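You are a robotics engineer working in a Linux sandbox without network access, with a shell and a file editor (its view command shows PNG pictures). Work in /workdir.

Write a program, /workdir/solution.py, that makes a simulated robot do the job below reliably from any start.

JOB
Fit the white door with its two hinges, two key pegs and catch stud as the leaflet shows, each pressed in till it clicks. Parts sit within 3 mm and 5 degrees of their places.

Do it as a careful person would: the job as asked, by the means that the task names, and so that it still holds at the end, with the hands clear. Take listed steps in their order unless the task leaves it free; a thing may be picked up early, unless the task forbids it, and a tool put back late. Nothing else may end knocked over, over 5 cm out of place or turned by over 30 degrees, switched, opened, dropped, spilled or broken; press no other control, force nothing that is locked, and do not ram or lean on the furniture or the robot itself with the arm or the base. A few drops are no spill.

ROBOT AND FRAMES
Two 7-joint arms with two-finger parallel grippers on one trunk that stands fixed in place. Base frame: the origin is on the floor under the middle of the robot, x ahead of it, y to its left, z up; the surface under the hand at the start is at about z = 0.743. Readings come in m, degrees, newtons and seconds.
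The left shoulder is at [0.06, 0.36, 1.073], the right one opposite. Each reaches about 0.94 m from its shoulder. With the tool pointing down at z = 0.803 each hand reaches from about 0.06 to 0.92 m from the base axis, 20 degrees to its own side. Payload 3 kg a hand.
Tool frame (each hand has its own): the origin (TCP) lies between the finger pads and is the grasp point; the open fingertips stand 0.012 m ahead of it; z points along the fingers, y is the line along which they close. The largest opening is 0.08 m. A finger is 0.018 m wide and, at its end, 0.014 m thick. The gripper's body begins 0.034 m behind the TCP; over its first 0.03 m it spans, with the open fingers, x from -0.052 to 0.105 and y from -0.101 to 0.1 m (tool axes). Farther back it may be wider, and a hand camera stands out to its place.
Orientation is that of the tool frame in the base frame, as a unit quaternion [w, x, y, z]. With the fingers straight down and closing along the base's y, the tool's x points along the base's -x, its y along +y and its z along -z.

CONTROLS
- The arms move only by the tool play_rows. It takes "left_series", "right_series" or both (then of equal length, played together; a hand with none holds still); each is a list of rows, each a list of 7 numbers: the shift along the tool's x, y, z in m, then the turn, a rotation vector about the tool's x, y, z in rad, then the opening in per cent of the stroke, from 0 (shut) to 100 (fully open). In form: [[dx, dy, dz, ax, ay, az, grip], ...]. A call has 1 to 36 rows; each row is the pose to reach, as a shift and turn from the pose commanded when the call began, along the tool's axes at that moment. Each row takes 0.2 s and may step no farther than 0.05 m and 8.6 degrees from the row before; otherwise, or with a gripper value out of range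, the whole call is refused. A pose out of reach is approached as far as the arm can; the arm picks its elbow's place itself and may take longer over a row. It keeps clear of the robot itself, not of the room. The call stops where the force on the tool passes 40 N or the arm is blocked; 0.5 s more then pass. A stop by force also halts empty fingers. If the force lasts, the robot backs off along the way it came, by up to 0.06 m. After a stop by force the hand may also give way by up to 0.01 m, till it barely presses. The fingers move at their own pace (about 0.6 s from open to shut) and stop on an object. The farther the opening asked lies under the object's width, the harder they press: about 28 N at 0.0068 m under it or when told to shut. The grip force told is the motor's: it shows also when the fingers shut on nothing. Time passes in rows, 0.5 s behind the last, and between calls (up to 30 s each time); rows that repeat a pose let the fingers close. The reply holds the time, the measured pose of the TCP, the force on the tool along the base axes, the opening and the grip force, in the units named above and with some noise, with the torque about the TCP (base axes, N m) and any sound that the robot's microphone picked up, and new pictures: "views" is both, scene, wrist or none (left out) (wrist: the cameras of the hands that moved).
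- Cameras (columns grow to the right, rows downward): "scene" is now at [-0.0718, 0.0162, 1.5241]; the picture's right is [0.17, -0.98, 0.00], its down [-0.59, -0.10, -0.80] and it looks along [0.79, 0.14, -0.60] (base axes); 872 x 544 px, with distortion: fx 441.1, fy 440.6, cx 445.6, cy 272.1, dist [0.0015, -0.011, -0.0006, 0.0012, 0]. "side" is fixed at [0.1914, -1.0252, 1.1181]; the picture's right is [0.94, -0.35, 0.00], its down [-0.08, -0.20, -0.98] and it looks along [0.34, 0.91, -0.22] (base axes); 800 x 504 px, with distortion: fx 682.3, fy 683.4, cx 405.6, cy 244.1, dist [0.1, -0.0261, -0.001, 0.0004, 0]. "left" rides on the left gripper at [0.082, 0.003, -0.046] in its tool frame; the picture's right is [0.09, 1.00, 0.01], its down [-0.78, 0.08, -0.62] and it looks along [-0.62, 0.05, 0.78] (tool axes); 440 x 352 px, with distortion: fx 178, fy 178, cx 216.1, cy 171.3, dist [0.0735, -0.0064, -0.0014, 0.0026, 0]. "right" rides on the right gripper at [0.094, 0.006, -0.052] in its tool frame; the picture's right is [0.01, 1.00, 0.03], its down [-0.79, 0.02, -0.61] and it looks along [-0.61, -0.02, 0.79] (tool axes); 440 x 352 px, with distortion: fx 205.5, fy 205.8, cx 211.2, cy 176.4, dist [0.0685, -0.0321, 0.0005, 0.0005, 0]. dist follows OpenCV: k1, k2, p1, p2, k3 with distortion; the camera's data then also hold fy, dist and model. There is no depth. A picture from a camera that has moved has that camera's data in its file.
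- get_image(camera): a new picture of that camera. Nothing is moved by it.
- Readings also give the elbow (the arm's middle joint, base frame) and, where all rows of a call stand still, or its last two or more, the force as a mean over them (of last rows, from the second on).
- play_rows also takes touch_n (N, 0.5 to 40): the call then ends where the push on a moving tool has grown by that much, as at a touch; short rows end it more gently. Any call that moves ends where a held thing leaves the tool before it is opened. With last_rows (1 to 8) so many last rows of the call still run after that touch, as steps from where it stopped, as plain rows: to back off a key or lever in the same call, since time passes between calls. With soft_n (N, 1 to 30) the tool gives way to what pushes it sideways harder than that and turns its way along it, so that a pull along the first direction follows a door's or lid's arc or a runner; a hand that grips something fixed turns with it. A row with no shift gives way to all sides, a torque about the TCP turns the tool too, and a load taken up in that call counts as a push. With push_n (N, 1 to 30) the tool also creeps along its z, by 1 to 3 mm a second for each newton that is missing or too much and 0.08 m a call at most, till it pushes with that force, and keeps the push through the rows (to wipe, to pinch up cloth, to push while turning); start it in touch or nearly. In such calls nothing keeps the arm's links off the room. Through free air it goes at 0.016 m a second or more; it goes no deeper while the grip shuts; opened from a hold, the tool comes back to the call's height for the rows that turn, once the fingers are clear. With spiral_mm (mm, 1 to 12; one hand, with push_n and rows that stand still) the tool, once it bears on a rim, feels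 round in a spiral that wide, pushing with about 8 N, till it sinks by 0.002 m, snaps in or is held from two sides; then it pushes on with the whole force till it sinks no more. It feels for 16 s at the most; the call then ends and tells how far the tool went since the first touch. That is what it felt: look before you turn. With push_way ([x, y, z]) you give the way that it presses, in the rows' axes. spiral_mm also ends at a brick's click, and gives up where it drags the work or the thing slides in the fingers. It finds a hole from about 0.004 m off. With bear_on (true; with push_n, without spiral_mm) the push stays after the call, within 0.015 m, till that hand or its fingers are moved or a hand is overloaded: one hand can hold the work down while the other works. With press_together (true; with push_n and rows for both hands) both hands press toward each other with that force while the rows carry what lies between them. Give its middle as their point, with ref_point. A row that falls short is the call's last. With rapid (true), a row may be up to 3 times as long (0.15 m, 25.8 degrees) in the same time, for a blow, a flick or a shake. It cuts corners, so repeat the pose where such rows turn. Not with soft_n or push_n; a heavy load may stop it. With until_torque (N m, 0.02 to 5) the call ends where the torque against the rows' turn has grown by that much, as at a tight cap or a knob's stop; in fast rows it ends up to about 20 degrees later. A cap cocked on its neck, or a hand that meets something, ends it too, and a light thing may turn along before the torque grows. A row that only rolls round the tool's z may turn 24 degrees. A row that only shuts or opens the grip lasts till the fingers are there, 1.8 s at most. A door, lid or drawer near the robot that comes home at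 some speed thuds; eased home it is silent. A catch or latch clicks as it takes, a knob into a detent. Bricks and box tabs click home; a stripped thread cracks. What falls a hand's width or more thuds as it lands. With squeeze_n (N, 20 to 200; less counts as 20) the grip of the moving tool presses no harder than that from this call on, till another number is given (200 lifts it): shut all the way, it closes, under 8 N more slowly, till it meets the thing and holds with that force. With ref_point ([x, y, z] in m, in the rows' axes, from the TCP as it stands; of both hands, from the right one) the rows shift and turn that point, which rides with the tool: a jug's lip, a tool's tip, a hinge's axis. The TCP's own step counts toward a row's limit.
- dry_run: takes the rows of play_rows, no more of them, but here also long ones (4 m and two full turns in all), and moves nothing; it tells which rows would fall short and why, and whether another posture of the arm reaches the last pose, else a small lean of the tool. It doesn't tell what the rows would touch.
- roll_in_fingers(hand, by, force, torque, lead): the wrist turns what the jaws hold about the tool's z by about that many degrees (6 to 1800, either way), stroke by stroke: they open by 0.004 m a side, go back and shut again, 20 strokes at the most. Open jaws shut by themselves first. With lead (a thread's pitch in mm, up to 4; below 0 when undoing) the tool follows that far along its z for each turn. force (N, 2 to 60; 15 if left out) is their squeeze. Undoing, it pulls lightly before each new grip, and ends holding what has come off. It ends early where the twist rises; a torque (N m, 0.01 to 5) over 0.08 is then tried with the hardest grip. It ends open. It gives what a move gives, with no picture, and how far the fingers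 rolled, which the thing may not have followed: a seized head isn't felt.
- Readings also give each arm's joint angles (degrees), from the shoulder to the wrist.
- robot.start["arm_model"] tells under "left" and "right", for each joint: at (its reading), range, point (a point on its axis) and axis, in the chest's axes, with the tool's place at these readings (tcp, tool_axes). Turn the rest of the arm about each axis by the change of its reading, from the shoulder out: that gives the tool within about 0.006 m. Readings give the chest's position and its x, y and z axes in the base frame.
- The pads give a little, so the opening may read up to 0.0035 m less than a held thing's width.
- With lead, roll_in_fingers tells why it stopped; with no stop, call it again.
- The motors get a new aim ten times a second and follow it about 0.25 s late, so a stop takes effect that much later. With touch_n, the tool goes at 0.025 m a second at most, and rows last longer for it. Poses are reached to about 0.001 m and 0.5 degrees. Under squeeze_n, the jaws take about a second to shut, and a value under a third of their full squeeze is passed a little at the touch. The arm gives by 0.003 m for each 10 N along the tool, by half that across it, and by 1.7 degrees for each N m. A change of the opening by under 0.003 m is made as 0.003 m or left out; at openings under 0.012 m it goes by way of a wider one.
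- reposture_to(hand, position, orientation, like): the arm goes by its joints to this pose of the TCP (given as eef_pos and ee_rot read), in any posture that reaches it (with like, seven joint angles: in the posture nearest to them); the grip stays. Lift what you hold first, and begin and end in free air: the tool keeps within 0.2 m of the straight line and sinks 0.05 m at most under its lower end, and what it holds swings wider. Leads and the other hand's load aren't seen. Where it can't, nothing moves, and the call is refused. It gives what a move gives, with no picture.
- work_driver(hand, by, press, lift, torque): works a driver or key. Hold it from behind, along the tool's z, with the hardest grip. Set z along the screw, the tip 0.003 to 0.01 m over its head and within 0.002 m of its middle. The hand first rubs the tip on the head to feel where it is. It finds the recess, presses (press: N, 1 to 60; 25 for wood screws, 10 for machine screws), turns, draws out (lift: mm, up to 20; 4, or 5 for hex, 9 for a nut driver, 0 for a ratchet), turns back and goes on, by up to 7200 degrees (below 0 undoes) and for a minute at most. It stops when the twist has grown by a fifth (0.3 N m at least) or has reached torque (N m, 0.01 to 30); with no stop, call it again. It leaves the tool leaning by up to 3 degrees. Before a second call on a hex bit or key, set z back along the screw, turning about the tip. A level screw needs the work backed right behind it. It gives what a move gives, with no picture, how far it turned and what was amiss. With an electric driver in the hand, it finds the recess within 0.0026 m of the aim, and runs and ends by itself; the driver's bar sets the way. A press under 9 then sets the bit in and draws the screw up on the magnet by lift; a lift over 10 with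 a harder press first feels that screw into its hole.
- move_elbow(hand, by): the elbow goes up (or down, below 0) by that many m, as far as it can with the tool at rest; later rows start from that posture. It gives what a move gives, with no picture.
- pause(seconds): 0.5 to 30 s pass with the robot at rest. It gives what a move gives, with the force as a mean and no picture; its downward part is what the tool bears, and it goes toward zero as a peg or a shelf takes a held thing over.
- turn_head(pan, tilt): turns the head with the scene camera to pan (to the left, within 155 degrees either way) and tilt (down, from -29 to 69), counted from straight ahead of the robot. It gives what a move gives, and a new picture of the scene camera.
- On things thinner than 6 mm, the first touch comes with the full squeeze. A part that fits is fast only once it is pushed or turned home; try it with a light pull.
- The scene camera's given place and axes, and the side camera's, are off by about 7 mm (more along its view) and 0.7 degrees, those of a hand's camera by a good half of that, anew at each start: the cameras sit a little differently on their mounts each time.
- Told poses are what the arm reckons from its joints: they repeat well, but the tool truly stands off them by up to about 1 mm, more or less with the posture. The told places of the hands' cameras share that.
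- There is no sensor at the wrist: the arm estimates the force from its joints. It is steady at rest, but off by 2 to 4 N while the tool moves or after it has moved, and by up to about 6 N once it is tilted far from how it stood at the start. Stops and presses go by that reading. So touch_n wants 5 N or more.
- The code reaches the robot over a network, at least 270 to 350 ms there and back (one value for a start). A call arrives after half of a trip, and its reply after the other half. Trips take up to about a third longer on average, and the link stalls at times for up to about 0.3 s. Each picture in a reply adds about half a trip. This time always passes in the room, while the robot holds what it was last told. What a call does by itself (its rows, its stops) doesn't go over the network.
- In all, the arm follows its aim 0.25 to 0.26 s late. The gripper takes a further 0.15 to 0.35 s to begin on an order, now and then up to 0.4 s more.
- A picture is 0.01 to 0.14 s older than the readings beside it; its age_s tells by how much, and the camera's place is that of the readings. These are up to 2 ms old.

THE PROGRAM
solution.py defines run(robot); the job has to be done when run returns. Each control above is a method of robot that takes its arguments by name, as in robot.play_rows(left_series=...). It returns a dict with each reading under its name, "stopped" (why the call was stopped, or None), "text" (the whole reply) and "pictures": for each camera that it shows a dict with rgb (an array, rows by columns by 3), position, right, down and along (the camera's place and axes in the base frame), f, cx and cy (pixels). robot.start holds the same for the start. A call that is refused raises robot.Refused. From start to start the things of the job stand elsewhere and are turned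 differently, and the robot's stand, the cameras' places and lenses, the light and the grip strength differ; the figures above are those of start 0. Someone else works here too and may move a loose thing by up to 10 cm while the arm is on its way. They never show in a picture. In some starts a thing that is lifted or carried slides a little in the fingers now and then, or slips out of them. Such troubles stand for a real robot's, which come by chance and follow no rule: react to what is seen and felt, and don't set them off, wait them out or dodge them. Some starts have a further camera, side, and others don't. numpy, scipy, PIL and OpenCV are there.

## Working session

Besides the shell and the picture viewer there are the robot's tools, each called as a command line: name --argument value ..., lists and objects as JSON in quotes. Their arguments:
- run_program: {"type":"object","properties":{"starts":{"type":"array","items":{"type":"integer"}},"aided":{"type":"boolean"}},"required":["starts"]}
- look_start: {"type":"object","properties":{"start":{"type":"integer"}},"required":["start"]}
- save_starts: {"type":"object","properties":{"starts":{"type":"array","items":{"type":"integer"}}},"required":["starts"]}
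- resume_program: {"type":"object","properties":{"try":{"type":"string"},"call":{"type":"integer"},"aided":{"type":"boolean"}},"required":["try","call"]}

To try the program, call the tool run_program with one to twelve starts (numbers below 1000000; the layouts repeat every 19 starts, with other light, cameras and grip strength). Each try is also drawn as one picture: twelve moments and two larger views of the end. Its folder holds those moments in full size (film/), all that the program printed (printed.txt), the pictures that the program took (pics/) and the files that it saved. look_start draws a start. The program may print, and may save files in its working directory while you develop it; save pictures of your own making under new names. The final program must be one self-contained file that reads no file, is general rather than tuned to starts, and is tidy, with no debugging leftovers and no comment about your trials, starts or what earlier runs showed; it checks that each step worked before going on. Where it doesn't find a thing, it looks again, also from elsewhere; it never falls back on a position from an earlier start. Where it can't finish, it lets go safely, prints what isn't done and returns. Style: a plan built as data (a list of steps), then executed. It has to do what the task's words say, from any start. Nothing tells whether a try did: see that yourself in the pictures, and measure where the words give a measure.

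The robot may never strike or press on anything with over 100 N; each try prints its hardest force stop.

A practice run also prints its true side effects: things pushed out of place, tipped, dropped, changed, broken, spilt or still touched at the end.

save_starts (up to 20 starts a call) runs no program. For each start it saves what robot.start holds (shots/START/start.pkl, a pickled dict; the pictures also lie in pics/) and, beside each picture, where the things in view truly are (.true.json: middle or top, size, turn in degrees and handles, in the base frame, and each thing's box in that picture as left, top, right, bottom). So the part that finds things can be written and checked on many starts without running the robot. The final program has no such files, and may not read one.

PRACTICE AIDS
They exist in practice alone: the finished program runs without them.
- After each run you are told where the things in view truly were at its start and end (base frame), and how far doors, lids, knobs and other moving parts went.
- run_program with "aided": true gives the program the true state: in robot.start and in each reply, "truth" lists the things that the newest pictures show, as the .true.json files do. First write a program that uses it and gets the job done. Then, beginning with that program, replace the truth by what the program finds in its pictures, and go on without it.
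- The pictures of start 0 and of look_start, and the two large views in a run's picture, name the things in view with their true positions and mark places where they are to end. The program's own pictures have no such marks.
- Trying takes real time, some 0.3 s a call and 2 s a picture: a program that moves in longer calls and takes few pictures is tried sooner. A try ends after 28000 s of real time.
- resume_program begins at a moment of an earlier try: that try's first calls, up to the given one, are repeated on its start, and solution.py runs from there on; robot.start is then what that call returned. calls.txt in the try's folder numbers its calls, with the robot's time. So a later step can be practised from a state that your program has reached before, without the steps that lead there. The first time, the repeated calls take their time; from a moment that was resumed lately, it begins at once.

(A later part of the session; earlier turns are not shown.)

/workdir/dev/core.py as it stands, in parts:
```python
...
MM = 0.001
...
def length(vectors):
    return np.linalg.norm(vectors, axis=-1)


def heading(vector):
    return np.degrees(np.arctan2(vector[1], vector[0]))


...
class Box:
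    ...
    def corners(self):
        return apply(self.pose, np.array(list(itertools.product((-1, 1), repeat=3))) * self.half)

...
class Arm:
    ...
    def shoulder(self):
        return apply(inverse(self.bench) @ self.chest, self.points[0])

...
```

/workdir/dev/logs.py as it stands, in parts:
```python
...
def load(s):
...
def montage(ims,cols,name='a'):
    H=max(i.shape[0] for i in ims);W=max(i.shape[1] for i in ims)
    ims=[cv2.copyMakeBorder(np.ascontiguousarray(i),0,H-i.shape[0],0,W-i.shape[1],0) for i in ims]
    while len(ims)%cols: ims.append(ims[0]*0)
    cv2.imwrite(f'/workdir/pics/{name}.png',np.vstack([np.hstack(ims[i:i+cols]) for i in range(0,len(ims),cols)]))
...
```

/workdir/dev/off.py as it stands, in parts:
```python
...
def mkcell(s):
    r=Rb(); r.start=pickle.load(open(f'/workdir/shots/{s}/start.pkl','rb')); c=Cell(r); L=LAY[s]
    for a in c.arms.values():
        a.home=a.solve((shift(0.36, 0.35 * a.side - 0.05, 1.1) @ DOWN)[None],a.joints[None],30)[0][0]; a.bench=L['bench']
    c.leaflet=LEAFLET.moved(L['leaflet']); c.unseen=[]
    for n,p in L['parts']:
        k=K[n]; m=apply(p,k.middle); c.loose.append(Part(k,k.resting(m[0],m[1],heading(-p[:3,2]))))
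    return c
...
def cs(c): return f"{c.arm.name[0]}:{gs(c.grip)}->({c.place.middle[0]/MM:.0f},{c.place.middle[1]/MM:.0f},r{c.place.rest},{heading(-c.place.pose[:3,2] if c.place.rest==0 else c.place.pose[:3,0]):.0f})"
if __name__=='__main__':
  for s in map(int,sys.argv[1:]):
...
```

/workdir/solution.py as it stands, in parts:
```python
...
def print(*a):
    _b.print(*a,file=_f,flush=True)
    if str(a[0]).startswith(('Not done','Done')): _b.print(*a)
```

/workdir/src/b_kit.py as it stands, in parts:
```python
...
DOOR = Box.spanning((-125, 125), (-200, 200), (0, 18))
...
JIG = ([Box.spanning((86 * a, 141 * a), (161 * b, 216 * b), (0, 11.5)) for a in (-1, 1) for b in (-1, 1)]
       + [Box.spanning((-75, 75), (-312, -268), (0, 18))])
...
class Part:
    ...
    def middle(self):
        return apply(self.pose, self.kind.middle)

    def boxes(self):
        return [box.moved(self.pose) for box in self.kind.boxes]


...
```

View /workdir/start0/pics/000_scene.png

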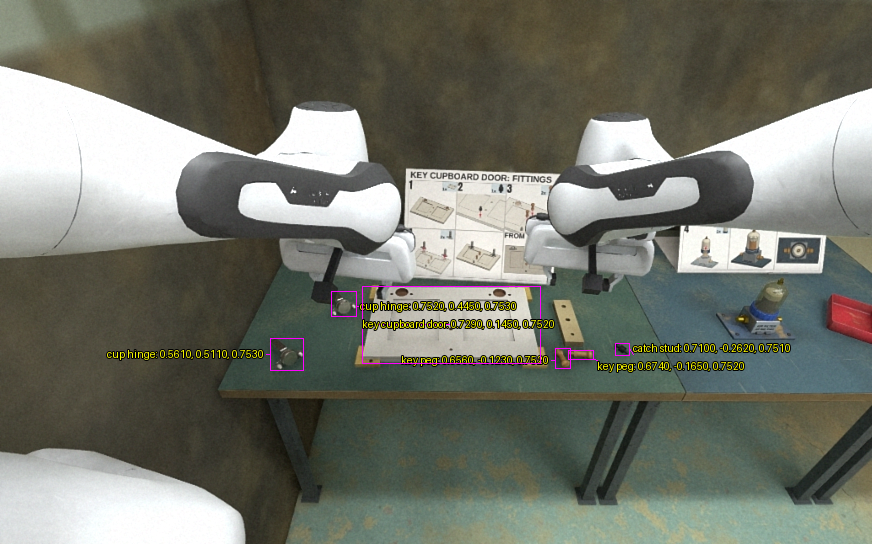

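```bash
cd /workdir && cat runs/012_start2/notes.txt | cut -c1-220 | head -120; cat dev/logs.py
```

```text
  22 measured right 45 0.1654 0.0006727 [0.7009 0.1431 0.7431]
  42 measured left 40 0.1934 0.0004556 [0.7014 0.1429 0.7439]
  69 survey peg0(57,-241,-18)0.80 stud0(39,-406,44)0.74 peg0(105,-238,136)0.73 inge0(-28,309,-55)0.54 inge0(172,305,78)0.50 stud0(-22,323,-55)0.28 stud0(255,213,7)0.27
  69 plan r:w16z17a90/0->stud0(-100,-120,-20) r:w16z20a40/0->stud0(-102,0,0)
  72 hover r stud0(39,-407,43)0.77 d[ 0.  -0.2  0.3] r[-0.7  0.  -0. ] true[-0.2 -0.2  0.3] dtilt 0 w 0.0438
  76 shut r 0.016 F [ 2. -1.  4.] w 0.0148 
  78 held r stud0(41,-405,44)0.67 d[-2.8  0.2 -2.7] r[ 0.5 -3.3 -0. ] true[-1.5  0.6 -0.2] dtilt -1 w 0.0148
  80 held r stud0(-96,-122,-20)0.67 d[-3.3 -0.1 -3.4] r[ 0.3 -3.1 -0. ] true[-1.   0.2  0.2] dtilt 0 w 0.0148
  82 down r [-0.2  0.9  1.3] F [ 2. -1.  0.] w 0.0148 stopped in row 8 (right hand): touch
  88 hover r stud0(-102,-121,-20)0.58 d[ 0.  -1.8  1.3] r[0.4 0.  0. ] true[-0.1 -2.   0.2] dtilt 0 w 0.0438
  90 hover r stud0(-102,-121,-19)0.63 d[ 0.  -0.1  0. ] r[ 0.2 -0.   0. ] true[-0.1 -0.3 -1. ] dtilt 0 w 0.0438
  94 shut r 0.016 F [ 3. -1.  2.] w 0.0146 
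  96 held r stud0(-102,-122,-19)0.55 d[-1.1 -0.1 -0.3] r[0.3 7.4 0.1] true[-0.5 -0.  -1.3] dtilt 0 w 0.0146
 101 held r stud0(-101,-0,-180)0.35 d[-1.3  0.  -0.3] r[ 0.4  8.8 -0.1] true[ 0.1 -0.4 -0.5] dtilt -0 w 0.0146
 104 entered r [ 0.2 -0.4  0.2] 0.005782 F [ 2. -1.  2.] w 0.0146 
 104 inserted r [ 0.2 -0.4  0.2] 0.005782 F [ 2. -1.  2.] w 0.0146 
 113 top r [ 0.8 -0.8  1.4] F [ 2. -2.  1.] w 0.0 stopped in row 17 (right hand): touch
 114 push r 12 F [ 0. -3. 12.] w 0.0 
 115 push r 18 F [-0. -3. 18.] w 0.0 
 116 push r 25 F [-8. -9. 25.] w 0.0 heard: snap
 116 top r [ 1.1 -0.1 -0.1] F [-8. -9. 25.] w 0.0 heard: snap
 117 RESULT catch stud True
 117 plan r:w13z31a75/0->peg0(-100,-120,-0) r:w13z30a30/0->peg0(35,0,0)
 120 hover r peg0(57,-242,-18)0.85 d[ 0.  -0.4 -0.1] r[ 0.3 -0.   0. ] true[-0.6 -0.   0.6] dtilt -0 w 0.0406
 124 shut r 0.013 F [ 2. -1.  0.] w 0.012 
 126 held r peg0(57,-241,-17)0.60 d[-0.1  0.1 -0.1] r[ 0.   0.2 -0. ] true[-0.4 -0.   0.6] dtilt 1 w 0.012
 128 held r peg0(-100,-120,0)0.39 d[-0.2  0.  -0.3] r[ 0.   0.6 -0. ] true[-0.6 -0.2  0.7] dtilt -0 w 0.012
 130 down r [-0.1 -0.5 -0.4] F [ 2. -3.  0.] w 0.012 stopped in row 9 (right hand): touch
 137 hover r peg0(-101,-121,-1)0.75 d[-0.  -0.8  0.6] r[-0.7 -0.  -0. ] true[-0.7 -1.  -0.3] dtilt -0 w 0.0408
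 141 shut r 0.013 F [ 2. -2.  1.] w 0.0122 
 143 held r peg0(-101,-120,-1)0.67 d[-1.3 -0.   0.2] r[-0.3 -3.5 -0. ] true[0.2 0.3 0.5] dtilt 1 w 0.0122
 145 held r peg0(35,0,-135)0.33 d[-0.6 -0.2  0.2] r[-0.1 -2.8  0.1] true[ 0.1 -0.6  0.3] dtilt 1 w 0.0122
 148 entered r [ 0.6 -0.3  5.6] 0.006381 F [ 2. -2. -1.] w 0.0122 stopped in row 16 (right hand): touch
 149 push r 18 F [-7. -7. 18.] w 0.0122 heard: snap
 149 inserted r [ 0.5 -0.3 -0.5] 0.01248 F [-7. -7. 18.] w 0.0122 heard: snap
 151 RESULT key peg True
 151 plan r:w13z31a120/0->peg0(-100,-120,-0) l:w13z30a30/0->peg0(-35,0,0)
 157 hover r peg0(104,-239,136)0.76 d[ 0.   1.  -0.2] r[-0.2 -0.  -0. ] true[-0.4  0.6  0.6] dtilt -0 w 0.0412
 161 shut r 0.013 F [ 2. -0.  1.] w 0.0122 
 163 held r peg0(105,-240,136)0.53 d[ 0.2 -0.   0.9] r[-0.1  0.9 -0. ] true[0.1 0.2 1.9] dtilt -0 w 0.0122
 166 held r peg0(-101,-120,0)0.66 d[0.1 0.1 1.5] r[ 0.  -0.3 -0.1] true[0.3 0.3 2. ] dtilt -0 w 0.0122
 168 down r [ 0.1  0.2 -0.3] F [ 2. -1.  0.] w 0.0122 stopped in row 9 (right hand): touch
 175 hover l peg0(-103,-121,-0)0.73 d[-0.2 -0.8  3.4] r[-0.1 -0.  -0. ] true[-1.7 -0.4  2.8] dtilt -0 w 0.041
 177 hover l peg0(-104,-121,-0)0.73 d[-0.  -0.1  0.2] r[-0.1 -0.  -0. ] true[-1.5  0.3 -0.6] dtilt -0 w 0.041
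 181 shut l 0.013 F [-1. -1.  3.] w 0.012 
 183 held l peg0(-104,-121,0)0.62 d[-3.  -0.2  0. ] r[ 0.6 -4.8  0. ] true[-1.7  0.6  0.1] dtilt 1 w 0.012
 186 held l peg0(-33,1,-180)0.31 d[-1.8 -0.5  0.3] r[ 0.7 -5.8  0.1] true[-1.1 -0.6 -0.1] dtilt 2 w 0.012
 189 entered l [-0.3 -0.2  7.1] 0.004867 F [-1. -0.  2.] w 0.012 stopped in row 12 (left hand): touch
 190 push l 12 F [ 0. -0.  0.] w 0.012 the left tool went since the first touch: [-0.0044, -0.0022, -0.0037] | stopped in row 11 (left hand): it sank and bears again, or is held from two sides
 191 push l 18 F [-4.  2. 15.] w 0.012 heard: snap
 191 inserted l [-4.6 -1.9 -0.4] 0.01237 F [-4.  2. 15.] w 0.012 heard: snap
 193 RESULT key peg True
 193 plan l:w17z42a87/0->inge0(0,89,-90) l:w17z72a72/0->inge1(-35,-95,180) l:w17z64a-28/0->inge0(102,-130,0)
 199 hover l inge0(-27,309,-55)0.51 d[0.  0.9 0.2] r[ 0.3 -0.  -0.1] true[ 0.2 -0.1  0.5] dtilt 1 w 0.045
 203 !! play_rows stopped in row 1 (left hand): the force on the tool passed its limit at 64 N (the readings are from after the stop)
 203 shut l 0.017 F [-1. -0.  1.] w 0.0176 stopped in row 1 (left hand): the force on the tool passed its limit at 64 N (the readings are from after the stop)
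 205 held l inge0(-26,309,-55)0.50 d[ 2.4  0.4 -2.1] r[ 0.3 -5.3  0.2] true[-0.7  0.3  0.4] dtilt 1 w 0.0176
 207 held l inge0(1,79,-89)0.40 d[-10.    1.4  -8.4] r[0.6 0.4 0.2] true[-0.1 -0.4  0.5] dtilt 1 w 0.0176
 209 down l [ 0.4 -0.1  1.1] F [-1. -1.  2.] w 0.0176 stopped in row 8 (left hand): touch
 215 hover l inge0(-0,90,-91)0.29 d[ 0.2 -0.1  1.1] r[-0.7  0.   0.2] true[ 0.9 -0.5  0.3] dtilt 1 w 0.0446
 219 shut l 0.017 F [-2. -0.  4.] w 0.0178 
 221 held l inge0(0,90,-91)0.25 d[-5.6 -0.5  0.8] r[-0.6  9.6  0.5] true[-0.6 -0.1 -1.2] dtilt 1 w 0.0178
 228 held l inge0(-32,-94,-180)0.40 d[-3.2 -1.4  2.5] r[-0.6  8.   0.4] true[ 0.1 -1.1 -2.2] dtilt 1 w 0.0176
 230 down l [-0.  -0.   3.2] F [-3.  1.  1.] w 0.0176 stopped in row 6 (left hand): touch
 239 hover l inge1(-36,-95,-179)0.21 d[ 1.2 -0.3  0. ] r[0.  0.  0.7] true[-0.4 -0.6  0.6] dtilt 0 w 0.0448
 243 shut l 0.017 F [ 0. -1.  3.] w 0.018 
 245 held l inge0(-35,-95,180)0.29 d[-1.8  0.  -0.2] r[-1.1 -3.  -0.5] true[-0.9 -0.4  0. ] dtilt -0 w 0.018
 247 held l inge0(99,-130,0)0.31 d[-2.9  0.3  0.4] r[-0.1 -0.3  0.2] true[-1.9  0.6  0.1] dtilt -0 w 0.018
 250 entered l [ 0.4 -0.4  0.8] 0.01072 F [-0. -2.  2.] w 0.018 
 251 push l 18 F [-3.  1. 18.] w 0.018 
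 252 push l 25 F [-6.  4. 24.] w 0.018 heard: snap
 252 inserted l [ 0.7 -1.1 -0.3] 0.01182 F [-6.  4. 24.] w 0.018 heard: snap
 254 RESULT cup hinge True
 254 plan l:w17z42a102/0->inge0(0,89,-90) l:w17z72a72/0->inge1(-35,-95,180) l:w17z64a-0/0->inge0(102,130,0)
 262 hover l inge0(172,306,81)0.57 d[-0.1 -0.1 -0.5] r[ 2.4  0.  -0.5] true[0.3 0.3 0.7] dtilt 1 w 0.045
 266 shut l 0.017 F [ 0. -0.  1.] w 0.018 
 268 held l inge0(172,308,81)0.53 d[ 0.3  0.5 -1.9] r[ 0.3 -8.5 -0.1] true[-0.2  0.3  1.6] dtilt 1 w 0.018
 275 held l inge0(1,81,-92)0.42 d[-1.6  0.9 -8.7] r[ -1.1 -21.3  -0.1] true[ 0.4 -0.1  2. ] dtilt 1 w 0.018
 277 down l [-0.  -0.5  1. ] F [ 0. -0.  1.] w 0.018 stopped in row 7 (left hand): touch
 283 hover l inge0(-0,92,-91)0.29 d[ 0.5 -0.3  2.5] r[-1.   0.   0.2] true[ 1.1 -0.3  1.2] dtilt 1 w 0.045
 285 hover l inge0(-0,92,-91)0.27 d[0.1 0.1 0.3] r[ 0.1 -0.  -0. ] true[ 0.6 -0.1 -1.2] dtilt 1 w 0.045
 289 shut l 0.017 F [-2. -1.  1.] w 0.0176 
 291 held l inge0(-0,88,-91)0.18 d[-0.4  0.1 -4.2] r[ 0.3 -0.4  0. ] true[-0.4  0.  -0.9] dtilt 1 w 0.0176
 298 held l inge0(-36,-95,-180)0.51 d[ 0.8 -0.2 -0.2] r[-0.4  0.8  0.1] true[-0.5 -1.1 -2.3] dtilt 1 w 0.0176
 300 down l [-0.5  0.4  3.1] F [-2. -0.  0.] w 0.0176 stopped in row 6 (left hand): touch
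 307 hover l inge1(-37,-95,179)0.45 d[ 1.6 -0.   0. ] r[ 0.   0.  -0.9] true[ 0.6 -0.7  0.6] dtilt 0 w 0.0448
 309 hover l inge1(-37,-95,180)0.46 d[0.1 0.  0. ] r[0.  0.  0.7] true[-1.  -0.7  0.6] dtilt 0 w 0.0448
 313 shut l 0.017 F [0. 0. 1.] w 0.018 
 315 held l inge0(-36,-95,180)0.30 d[-1.2  0.1  1.8] r[-0.1 -0.9 -0.2] true[-0.1 -0.1  1.1] dtilt 0 w 0.018
 318 held l inge0(98,130,0)0.19 d[-4.4  0.5 -0.3] r[-0.1  3.4  0.3] true[20.6  0.6  2.4] dtilt 39 w 0.018
 321 entered l [ 0.3 -0.2 -0.3] 0.01177 F [-0. -0.  1.] w 0.018 
 322 push l 18 F [-5. -2. 17.] w 0.018 
 323 push l 25 F [-6. -6. 24.] w 0.0192 
 324 push l 30 F [-13.   2.  29.] w 0.018 
 324 inserted l [ -0.8  -1.3 -43.7] 0.05517 F [-13.   2.  29.] w 0.018 
 330 top l [ 0.1 -0.1 -3.9] F [ 0. -1.  1.] w 0.0 
 330 top l [ 0.1 -0.1 -3.9] F [ 0. -1.  1.] w 0.0 
 331 RESULT cup hinge False
cpu 53
import pickle,glob
from core import *
def load(s):
    f=(glob.glob(f'/workdir/runs/00[678]_start{s}/log.pkl'))[0]
    log=pickle.load(open(f,'rb'))
    for h in('left','right'):
        for k in('cal','survey','close'):
            vs=[]
            for pic,pose,sc in log[h][k]:
                v=View(pic,pose); v.screens=[Box(*b) for b in sc]; vs.append(v)
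            log[h][k]=vs
    if s in(7,14):
        d=log['right']; old=[v.pose for v in d['cal']]
        b,fix,n,e=calibrate(d['cal'],log['left']['bench'])
        for v in d['survey']+d['close']:
            v.pose=inverse(b)@told_camera(v.picture)@fix
        for v in d['cal']+d['survey']+d['close']: v.screens=[x.moved(inverse(b)@d['bench']) for x in v.screens]
        d['bench'],d['fix']=b,fix
    return log
def plane(v,pose,xs,ys,cell):
    g=level_grid(xs,ys,0,cell)
    uv=v.project(apply(pose,g)).astype(np.float32)
    return cv2.remap(np.ascontiguousarray(v.picture['rgb'][:,:,::-1]),uv,None,cv2.INTER_CUBIC)
def montage(ims,cols,name='a'):
    H=max(i.shape[0] for i in ims);W=max(i.shape[1] for i in ims)
    ims=[cv2.copyMakeBorder(np.ascontiguousarray(i),0,H-i.shape[0],0,W-i.shape[1],0) for i in ims]
    while len(ims)%cols: ims.append(ims[0]*0)
    cv2.imwrite(f'/workdir/pics/{name}.png',np.vstack([np.hstack(ims[i:i+cols]) for i in range(0,len(ims),cols)]))
S=list(range(19))
def old(n,log,run='003_start1'):
    r=pickle.load(open(glob.glob(f'/workdir/runs/{run}/{n}*.pkl')[0],'rb'))
    h,pic=list(r['pictures'].items())[0]
    return View(pic,inverse(log[h]['bench'])@told_camera(pic)@log[h]['fix'])
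def gridded(im,xs,ys,cell,step=0.005):
    im=im.copy()
    for x in np.arange(np.ceil(xs[0]/step)*step,xs[1],step):
        r=int(round((x-xs[0])/cell)); cv2.putText(im,'%d'%round(x*1000),(0,r+4),0,0.35,(0,255,255))
        for y in np.arange(np.ceil(ys[0]/step)*step,ys[1],step):
            c=int(round((y-ys[0])/cell)); cv2.circle(im,(c,r),1,(0,0,255)); cv2.putText(im,'%d'%round(y*1000),(c-8,10),0,0.35,(0,255,255))
    return im
def draw(v,parts,r=55,sc=3,covers=()):
    c=v.project(parts[0].middle)
    M=np.array([[sc,0,sc*(r-c[0])],[0,sc,sc*(r-c[1])]])
    im=cv2.warpAffine(np.ascontiguousarray(v.picture['rgb'][:,:,::-1]),M,(2*r*sc,2*r*sc),flags=cv2.INTER_CUBIC)
    for p,col in zip(parts,[(0,0,255),(255,255,0),(255,0,255)]):
        pts,_=outline(v,p.kind,p.pose); P=apply(p.pose,pts); P=P[v.shows(P,covers)]
        for q in v.project(P):
            q=((q-c+r)*sc).round().astype(int)
            if (q>=0).all() and (q<2*r*sc).all(): im[q[1],q[0]]=col; im[q[1],q[0]-1]=col
    return im
```

```bash
cd /workdir && cat dev/o1.txt dev/o2.txt; cat runs/012_start2/printed.txt | head; python -c "
import json
print(json.dumps(json.load(open('shots/2/pics/000_scene.true.json')))[:2500])"
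```

```text
0 stud 1s [4.2] r:w16z17a90/0->(-100,-120,r0,-20) r:w16z20a40/0
0  peg 4s [3.5 6.1] r:w13z31a40/0
0  peg 2s [3.] l:w13z31a40/0
0 inge 8s [6.  8.1] l:w17z72a87/0->(20,95,r1,90) l:w17z64a-40/0
0 inge 4s [7.3] l:w17z42a117/0->(0,89,r0,-90) l:w17z72a72/0->(-35,-95,r1,180) l:w17z64a-0/0
1 stud 1s [4.3] r:w16z17a90/0->(-100,-120,r0,-20) r:w16z20a40/0
1  peg 4s [7.4 3.4] r:w13z31a40/0
1  peg 2s [7.4] r:w10z1a90/0->(-100,-120,r0,-0) l:w13z31a30/0
1 inge 10s [6.6 4.5] r:w17z72a72/0->(-35,-95,r1,180) r:w17z64a-0/0
1 inge 5s [7.2] l:w17z57a102/0->(0,89,r0,-90) l:w17z72a72/0->(-35,95,r1,90) l:w17z64a-28/0
2 stud 1s [4.2] r:w16z17a90/0->(-100,-120,r0,-20) r:w16z20a40/0
2  peg 5s [5.3 7.2] r:w13z31a75/0->(-100,-120,r0,-0) r:w13z31a30/0
2  peg 2s [7.2] r:w13z31a120/0->(-100,-120,r0,-0) l:w13z31a30/0
2 inge 7s [5.8 7. ] l:w17z72a87/0->(-35,95,r1,90) l:w17z64a-28/0
2 inge 4s [6.4] l:w17z42a102/0->(0,89,r0,-90) l:w17z72a72/0->(-35,-95,r1,180) l:w17z64a-0/0
3 stud 1s [4.2] r:w16z17a90/0->(-100,-120,r0,-20) r:w16z20a40/0
3  peg 3s [6.1 4.3] r:w13z31a90/0->(-100,-120,r0,-0) r:w13z31a30/0
3  peg 1s [6.1] r:w10z1a90/0->(-100,-120,r0,-0) l:w13z31a30/0
3 inge 7s [5.8 5.4] l:w17z72a87/0->(-35,95,r1,90) r:w17z64a-15/0
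3 inge 3s [4.8] l:w17z72a72/0->(-35,-95,r1,-150) l:w17z64a-15/0
4 stud 1s [5.] r:w16z17a90/0->(-100,-120,r0,-20) r:w16z20a40/0
4  peg 3s [3.8 8.9] r:w13z31a40/0
4  peg 1s [8.9] l:w13z31a60/-9->(-100,-120,r0,20) l:w13z31a30/0
4 inge 7s [6.6 5.7] l:w17z72a57/0->(-35,95,r1,90) l:w17z64a-28/0
4 inge 3s [6.] l:w17z42a72/0->(0,89,r0,-90) l:w17z72a72/0->(-35,-95,r1,180) l:w17z64a-0/0
5 stud 1s [3.1] r:w16z20a40/0
5  peg 3s [5.1 4.3] r:w13z31a90/0->(-100,-120,r0,-0) r:w13z31a30/0
5  peg 2s [5.1] r:w13z31a90/0->(-100,-120,r0,-0) r:w13z31a30/0
5 inge 7s [ 5.8 10.3] l:w17z72a87/0->(-35,95,r1,90) r:w17z64a-40/0
5 inge 3s [10.] l:w17z42a147/0->(0,89,r0,-90) l:w17z72a72/0->(-35,-95,r1,180) l:w17z64a-15/0
6 stud 1s [4.4] r:w16z17a90/0->(-100,-120,r0,-20) r:w16z20a40/0
6  peg 2s [3.4 4.3] r:w13z31a40/0
6  peg 1s [4.3] r:w13z31a90/0->(-100,-120,r0,-0) r:w13z31a30/0
6 inge 7s [5.8 4.9] l:w17z72a72/0->(-35,-95,r1,-150) r:w17z64a-15/0
6 inge 3s [5.8] l:w17z72a57/0->(-35,95,r1,90) l:w17z64a-28/0
7 stud 1s [4.2] r:w16z17a90/0->(-100,-120,r0,-20) r:w16z20a40/0
7  peg 3s [7.1 4.3] r:w13z31a90/0->(-100,-120,r0,-0) r:w13z31a30/0
7  peg 1s [7.1] r:w18z10a60/0->(-100,-120,r0,-0) l:w13z31a30/0
7 inge 6s [5.5 7.1] l:w17z72a87/0->(-35,95,r1,90) r:w17z64a-15/0
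7 inge 3s [7.2] l:w17z42a102/0->(0,89,r0,-90) l:w17z72a72/0->(-35,95,r1,90) l:w17z64a-28/0
8 stud 1s [4.2] r:w16z17a90/0->(-100,-120,r0,-20) r:w16z20a40/0
8  peg 3s [4.3 6.1] r:w13z31a90/0->(-100,-120,r0,-0) r:w13z31a30/0
8  peg 2s [6.1] r:w10z1a90/0->(-100,-120,r0,-0) l:w13z31a30/0
8 inge 7s [5.  6.8] l:w17z57a72/0->(-35,-95,r1,-150) r:w17z64a-15/0
8 inge 3s [7.] l:w17z42a102/0->(0,89,r0,-90) l:w17z72a72/0->(-35,95,r1,90) l:w17z64a-28/0
9 stud 2s [6.8] r:w7z1a90/0->(-100,-120,r0,-20) l:w16z20a40/0
9  peg 3s [4.5 5.3] r:w13z31a90/0->(-100,-120,r0,-0) r:w13z31a30/0
9  peg 2s [5.3] r:w13z31a105/0->(-100,-120,r0,-0) r:w13z31a30/0
9 inge 7s [8.6 inf] l:w17z42a117/0->(-0,89,r0,90) r:w17z57a72/0->(-35,95,r1,150) r:w17z64a-0/0
9 inge 3s [inf] 
10 stud 1s [2.2] l:w16z20a40/0
10  peg 3s [inf 6.1] r:w21z49a90/0->(-100,-120,r0,-0) l:w13z31a30/0
10  peg 2s [inf] 
10 inge 8s [5.6 7.4] l:w17z72a87/0->(-35,95,r1,90) l:w17z64a-28/0
10 inge 5s [6.8] l:w17z42a102/0->(0,89,r0,-90) l:w17z72a72/0->(-35,-95,r1,180) l:w17z64a-0/0
11 stud 2s [4.2] r:w16z17a90/0->(-100,-120,r0,-20) r:w16z20a40/0
11  peg 4s [6.1 8.3] r:w21z49a90/0->(-100,-120,r0,-0) l:w13z31a30/0
11  peg 2s [8.3] r:w53z26a90/0->(-100,-120,r0,20) l:w13z31a30/0
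11 inge 8s [ 5.6 13.2] l:w17z72a87/0->(-35,-95,r1,-150) r:w17z64a-15/0
11 inge 4s [13.4] l:w17z42a147/0->(-0,89,r0,90) r:w17z57a72/0->(-35,-95,r1,-90) l:w17z64a-28/0
12 stud 1s [3.3] l:w16z20a40/0
12  peg 3s [4.3 6.6] r:w13z31a90/0->(-100,-120,r0,-0) r:w13z31a30/0
12  peg 2s [6.6] r:w13z31a105/10->(-100,-120,r0,-0) l:w13z31a30/0
12 inge 8s [5.7 5.4] l:w17z72a72/0->(-35,-95,r1,180) l:w17z64a-28/0
12 inge 4s [4.5] l:w17z72a72/0->(-35,-95,r1,180) l:w17z64a-0/0
13 stud 1s [6.8] r:w10z33a105/0->(-100,-120,r0,-20) r:w16z20a40/0
13  peg 3s [4.6 3.4] r:w13z31a40/0
13  peg 1s [3.9] r:w13z31a40/0
13 inge 8s [5.3 6.8] l:w17z72a87/0->(-35,95,r1,90) r:w17z64a-15/0
13 inge 4s [7.] l:w17z42a102/0->(0,89,r0,-90) l:w17z72a72/0->(-35,95,r1,90) l:w17z64a-28/0
14 stud 1s [3.4] r:w16z20a40/0
14  peg 3s [6.  6.3] r:w13z31a60/0->(-100,-120,r0,-0) l:w13z31a30/0
14  peg 1s [6.3] r:w21z49a75/0->(-100,-120,r0,-0) l:w13z31a30/0
14 inge 6s [ 8.6 11.3] l:w17z57a72/0->(-35,-95,r1,-150) r:w17z64a-0/0->(-35,-95,r1,0) r:w17z64a-40/0
14 inge 3s [7.5] l:w17z57a102/0->(0,89,r0,-90) l:w17z72a72/0->(-35,95,r1,90) l:w17z64a-28/0
15 stud 1s [4.2] r:w16z17a90/0->(-100,-120,r0,-20) r:w16z20a40/0
15  peg 3s [inf 4.5] r:w13z31a75/0->(-100,-120,r0,-0) r:w13z31a30/0
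15  peg 2s [inf] 
15 inge 8s [ 5.  10.4] l:w17z72a87/0->(-35,95,r1,90) r:w17z64a-0/0
15 inge 4s [11.2] l:w17z42a132/0->(-0,89,r0,90) r:w17z57a72/0->(-35,-95,r1,-90) l:w17z64a-28/0
16 stud 1s [9.1] r:w37z18a90/-30->(-100,-120,r0,20) l:w16z20a30/0
16  peg 3s [4.3 4.3] l:w13z31a90/0->(-100,-120,r0,-0) l:w13z31a30/0
16  peg 1s [4.3] r:w13z31a90/0->(-100,-120,r0,-0) r:w13z31a30/0
16 inge 6s [6.3 7.6] l:w17z72a87/0->(20,95,r1,90) l:w17z64a-28/0
16 inge 3s [6.7] l:w17z57a117/0->(0,89,r0,-90) l:w17z72a72/0->(-35,-95,r1,180) l:w17z64a-0/0
17 stud 1s [5.2] l:w16z17a90/0->(-100,-120,r0,-20) r:w16z20a40/0
17  peg 3s [3.4 4.3] l:w13z31a40/0
17  peg 2s [4.3] r:w13z31a90/0->(-100,-120,r0,-0) r:w13z31a30/0
17 inge 6s [4.8 4.8] l:w17z72a72/0->(-35,-95,r1,180) l:w17z64a-15/0
17 inge 3s [4.5] l:w17z72a72/0->(-35,-95,r1,180) l:w17z64a-0/0
18 stud 1s [4.6] r:w16z17a75/0->(-100,-120,r0,-20) r:w16z20a40/0
18  peg 3s [6.1 3.6] l:w13z31a40/0
18  peg 1s [6.1] r:w13z31a60/0->(-100,-120,r0,-0) r:w13z31a30/0
18 inge 6s [6.2 5.1] l:w17z72a72/0->(-35,-95,r1,180) l:w17z64a-15/0
18 inge 3s [5.8] l:w17z72a87/0->(-35,95,r1,90) l:w17z64a-0/0
{"time_s": 0.0, "things": [{"name": "catch stud", "centre": [0.808, -0.251, 0.751], "size": [0.016, 0.016, 0.037], "yaw": -157.0, "tilt": 90, "foot_top_z": [0.743, 0.759], "box": [524, 249, 534, 255]}, {"name": "key peg", "centre": [0.845, -0.075, 0.752], "size": [0.021, 0.021, 0.053], "yaw": -134.0, "tilt": 87, "foot_top_z": [0.738, 0.766], "box": [473, 236, 484, 247]}, {"name": "key peg", "centre": [0.797, -0.085, 0.752], "size": [0.021, 0.021, 0.053], "yaw": -89.0, "tilt": 87, "foot_top_z": [0.738, 0.766], "box": [477, 245, 484, 257]}, {"name": "cup hinge", "centre": [0.622, 0.443, 0.753], "size": [0.068, 0.034, 0.087], "yaw": -136.0, "tilt": 103, "foot_top_z": [0.726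, 0.779], "box": [301, 263, 333, 284]}, {"name": "cup hinge", "centre": [0.82, 0.472, 0.753], "size": [0.068, 0.034, 0.087], "yaw": 0.0, "tilt": 103, "foot_top_z": [0.726, 0.779], "box": [313, 228, 340, 242]}, {"name": "key cupboard door", "centre": [0.701, 0.143, 0.752], "size": [0.4, 0.25, 0.018], "yaw": -80.0, "tilt": 0, "foot_top_z": [0.743, 0.761], "box": [347, 237, 478, 297]}]}
```

View /workdir/runs/012_start2/film.png

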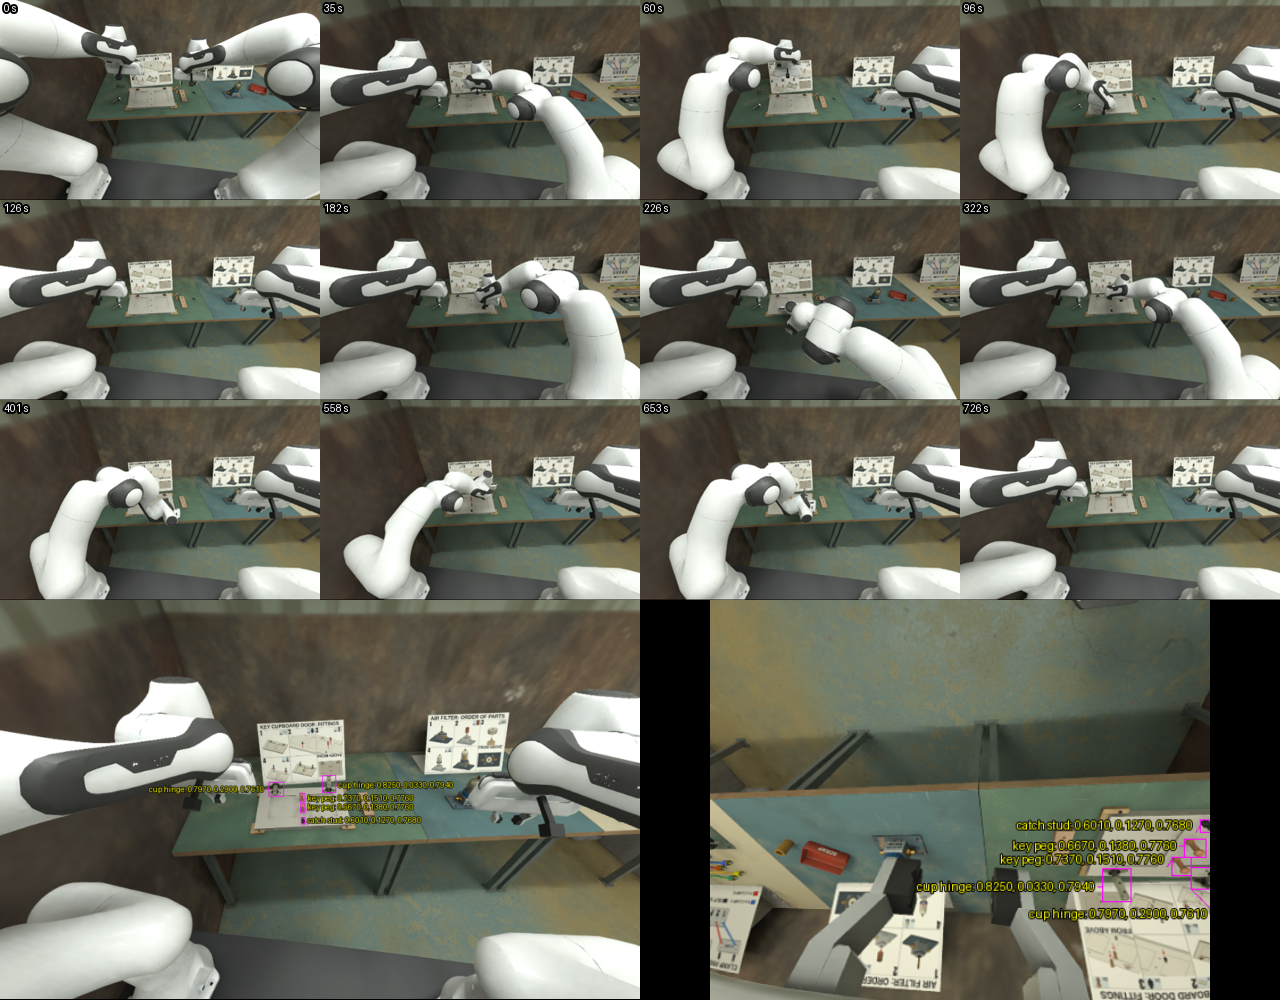

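```bash
cd /workdir/dev && cat > maps.py <<'E'
from off import *
from logs import montage
def drawmap(c,title='',extra=()):
    im=np.full((560,1050,3),255,np.uint8)
    def px(p): return np.stack([525-p[:,1]*1000,350-p[:,0]*1000],1).astype(np.int32)
    for b,col in [(DOOR,(200,200,200))]+[(j,(120,180,220)) for j in JIG]+[(b,(0,0,200)) for p in c.loose for b in p.boxes()]+[(b,(0,160,0)) for b in extra]:
        cv2.polylines(im,[cv2.convexHull(px(b.corners()))],True,col,1)
    cs=c.leaflet.corners(); cs=cs[np.argsort(np.abs(cs[:,2]))[:2]]; cv2.polylines(im,[px(cs)],False,(0,0,0),2)
    for a in c.arms.values():
        s=px(a.shoulder[None])[0]
        for r in (800,900): cv2.circle(im,tuple(int(x) for x in s),r,(255,200,100) if a.side>0 else (100,200,100),1)
    cv2.putText(im,title,(10,30),0,1,(0,0,0)); return im
if __name__=='__main__':
    ims=[]
    for s in map(int,sys.argv[1:]):
        c=mkcell(s); ims.append(drawmap(c,str(s)))
        print(s,c.arms['left'].bench[:3,3],heading(c.arms['left'].bench[:3,0]).round(),[(p.kind.name[-4:],(p.middle[:2]/MM).round(),[round(length((p.middle-a.shoulder)[:2]),3) for a in c.arms.values()]) for p in c.loose])
    montage([cv2.resize(i,None,fx=0.85,fy=0.85,interpolation=cv2.INTER_AREA) for i in ims],2)
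E
python maps.py 9 10 15 11 5 14
```

```text
9 [ 0.729 -0.14   0.744] -15.0 [('stud', array([  20., -248.]), [np.float64(0.971), np.float64(0.624)]), (' peg', array([ 113., -328.]), [np.float64(1.094), np.float64(0.704)]), (' peg', array([ 104., -286.]), [np.float64(1.062), np.float64(0.7)]), ('inge', array([-21., 271.]), [np.float64(0.756), np.float64(0.868)]), ('inge', array([102., 262.]), [np.float64(0.878), np.float64(0.947)])]
10 [0.723 0.172 0.742] 6.0 [('stud', array([-141., -258.]), [np.float64(0.714), np.float64(0.607)]), (' peg', array([ 152., -245.]), [np.float64(0.936), np.float64(0.891)]), (' peg', array([ -93., -311.]), [np.float64(0.786), np.float64(0.637)]), ('inge', array([-75., 332.]), [np.float64(0.572), np.float64(1.02)]), ('inge', array([142., 291.]), [np.float64(0.784), np.float64(1.14)])]
15 [ 0.716 -0.084  0.739] -14.0 [('stud', array([ 154., -337.]), [np.float64(1.086), np.float64(0.731)]), (' peg', array([ -38., -253.]), [np.float64(0.882), np.float64(0.561)]), (' peg', array([ 161., -130.]), [np.float64(0.991), np.float64(0.79)]), ('inge', array([-85., 282.]), [np.float64(0.657), np.float64(0.856)]), ('inge', array([ 78., 365.]), [np.float64(0.825), np.float64(1.021)])]
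11 [0.741 0.024 0.736] -7.0 [('stud', array([ -22., -350.]), [np.float64(0.918), np.float64(0.617)]), (' peg', array([ -86., -324.]), [np.float64(0.852), np.float64(0.56)]), (' peg', array([  43., -333.]), [np.float64(0.957), np.float64(0.683)]), ('inge', array([-86., 319.]), [np.float64(0.635), np.float64(0.953)]), ('inge', array([143., 355.]), [np.float64(0.867), np.float64(1.126)])]
5 [0.732 0.078 0.75 ] -1.0 [('stud', array([-167., -285.]), [np.float64(0.754), np.float64(0.524)]), (' peg', array([  58., -227.]), [np.float64(0.887), np.float64(0.755)]), (' peg', array([  35., -355.]), [np.float64(0.948), np.float64(0.706)]), ('inge', array([-19., 288.]), [np.float64(0.658), np.float64(0.98)]), ('inge', array([190., 279.]), [np.float64(0.867), np.float64(1.123)])]
14 [0.787 0.057 0.735] 2.0 [('stud', array([  57., -407.]), [np.float64(1.065), np.float64(0.796)]), (' peg', array([ 119., -250.]), [np.float64(1.014), np.float64(0.87)]), (' peg', array([  42., -247.]), [np.float64(0.951), np.float64(0.795)]), ('inge', array([-41., 346.]), [np.float64(0.677), np.float64(1.018)]), ('inge', array([ 28., 378.]), [np.float64(0.747), np.float64(1.089)])]
```

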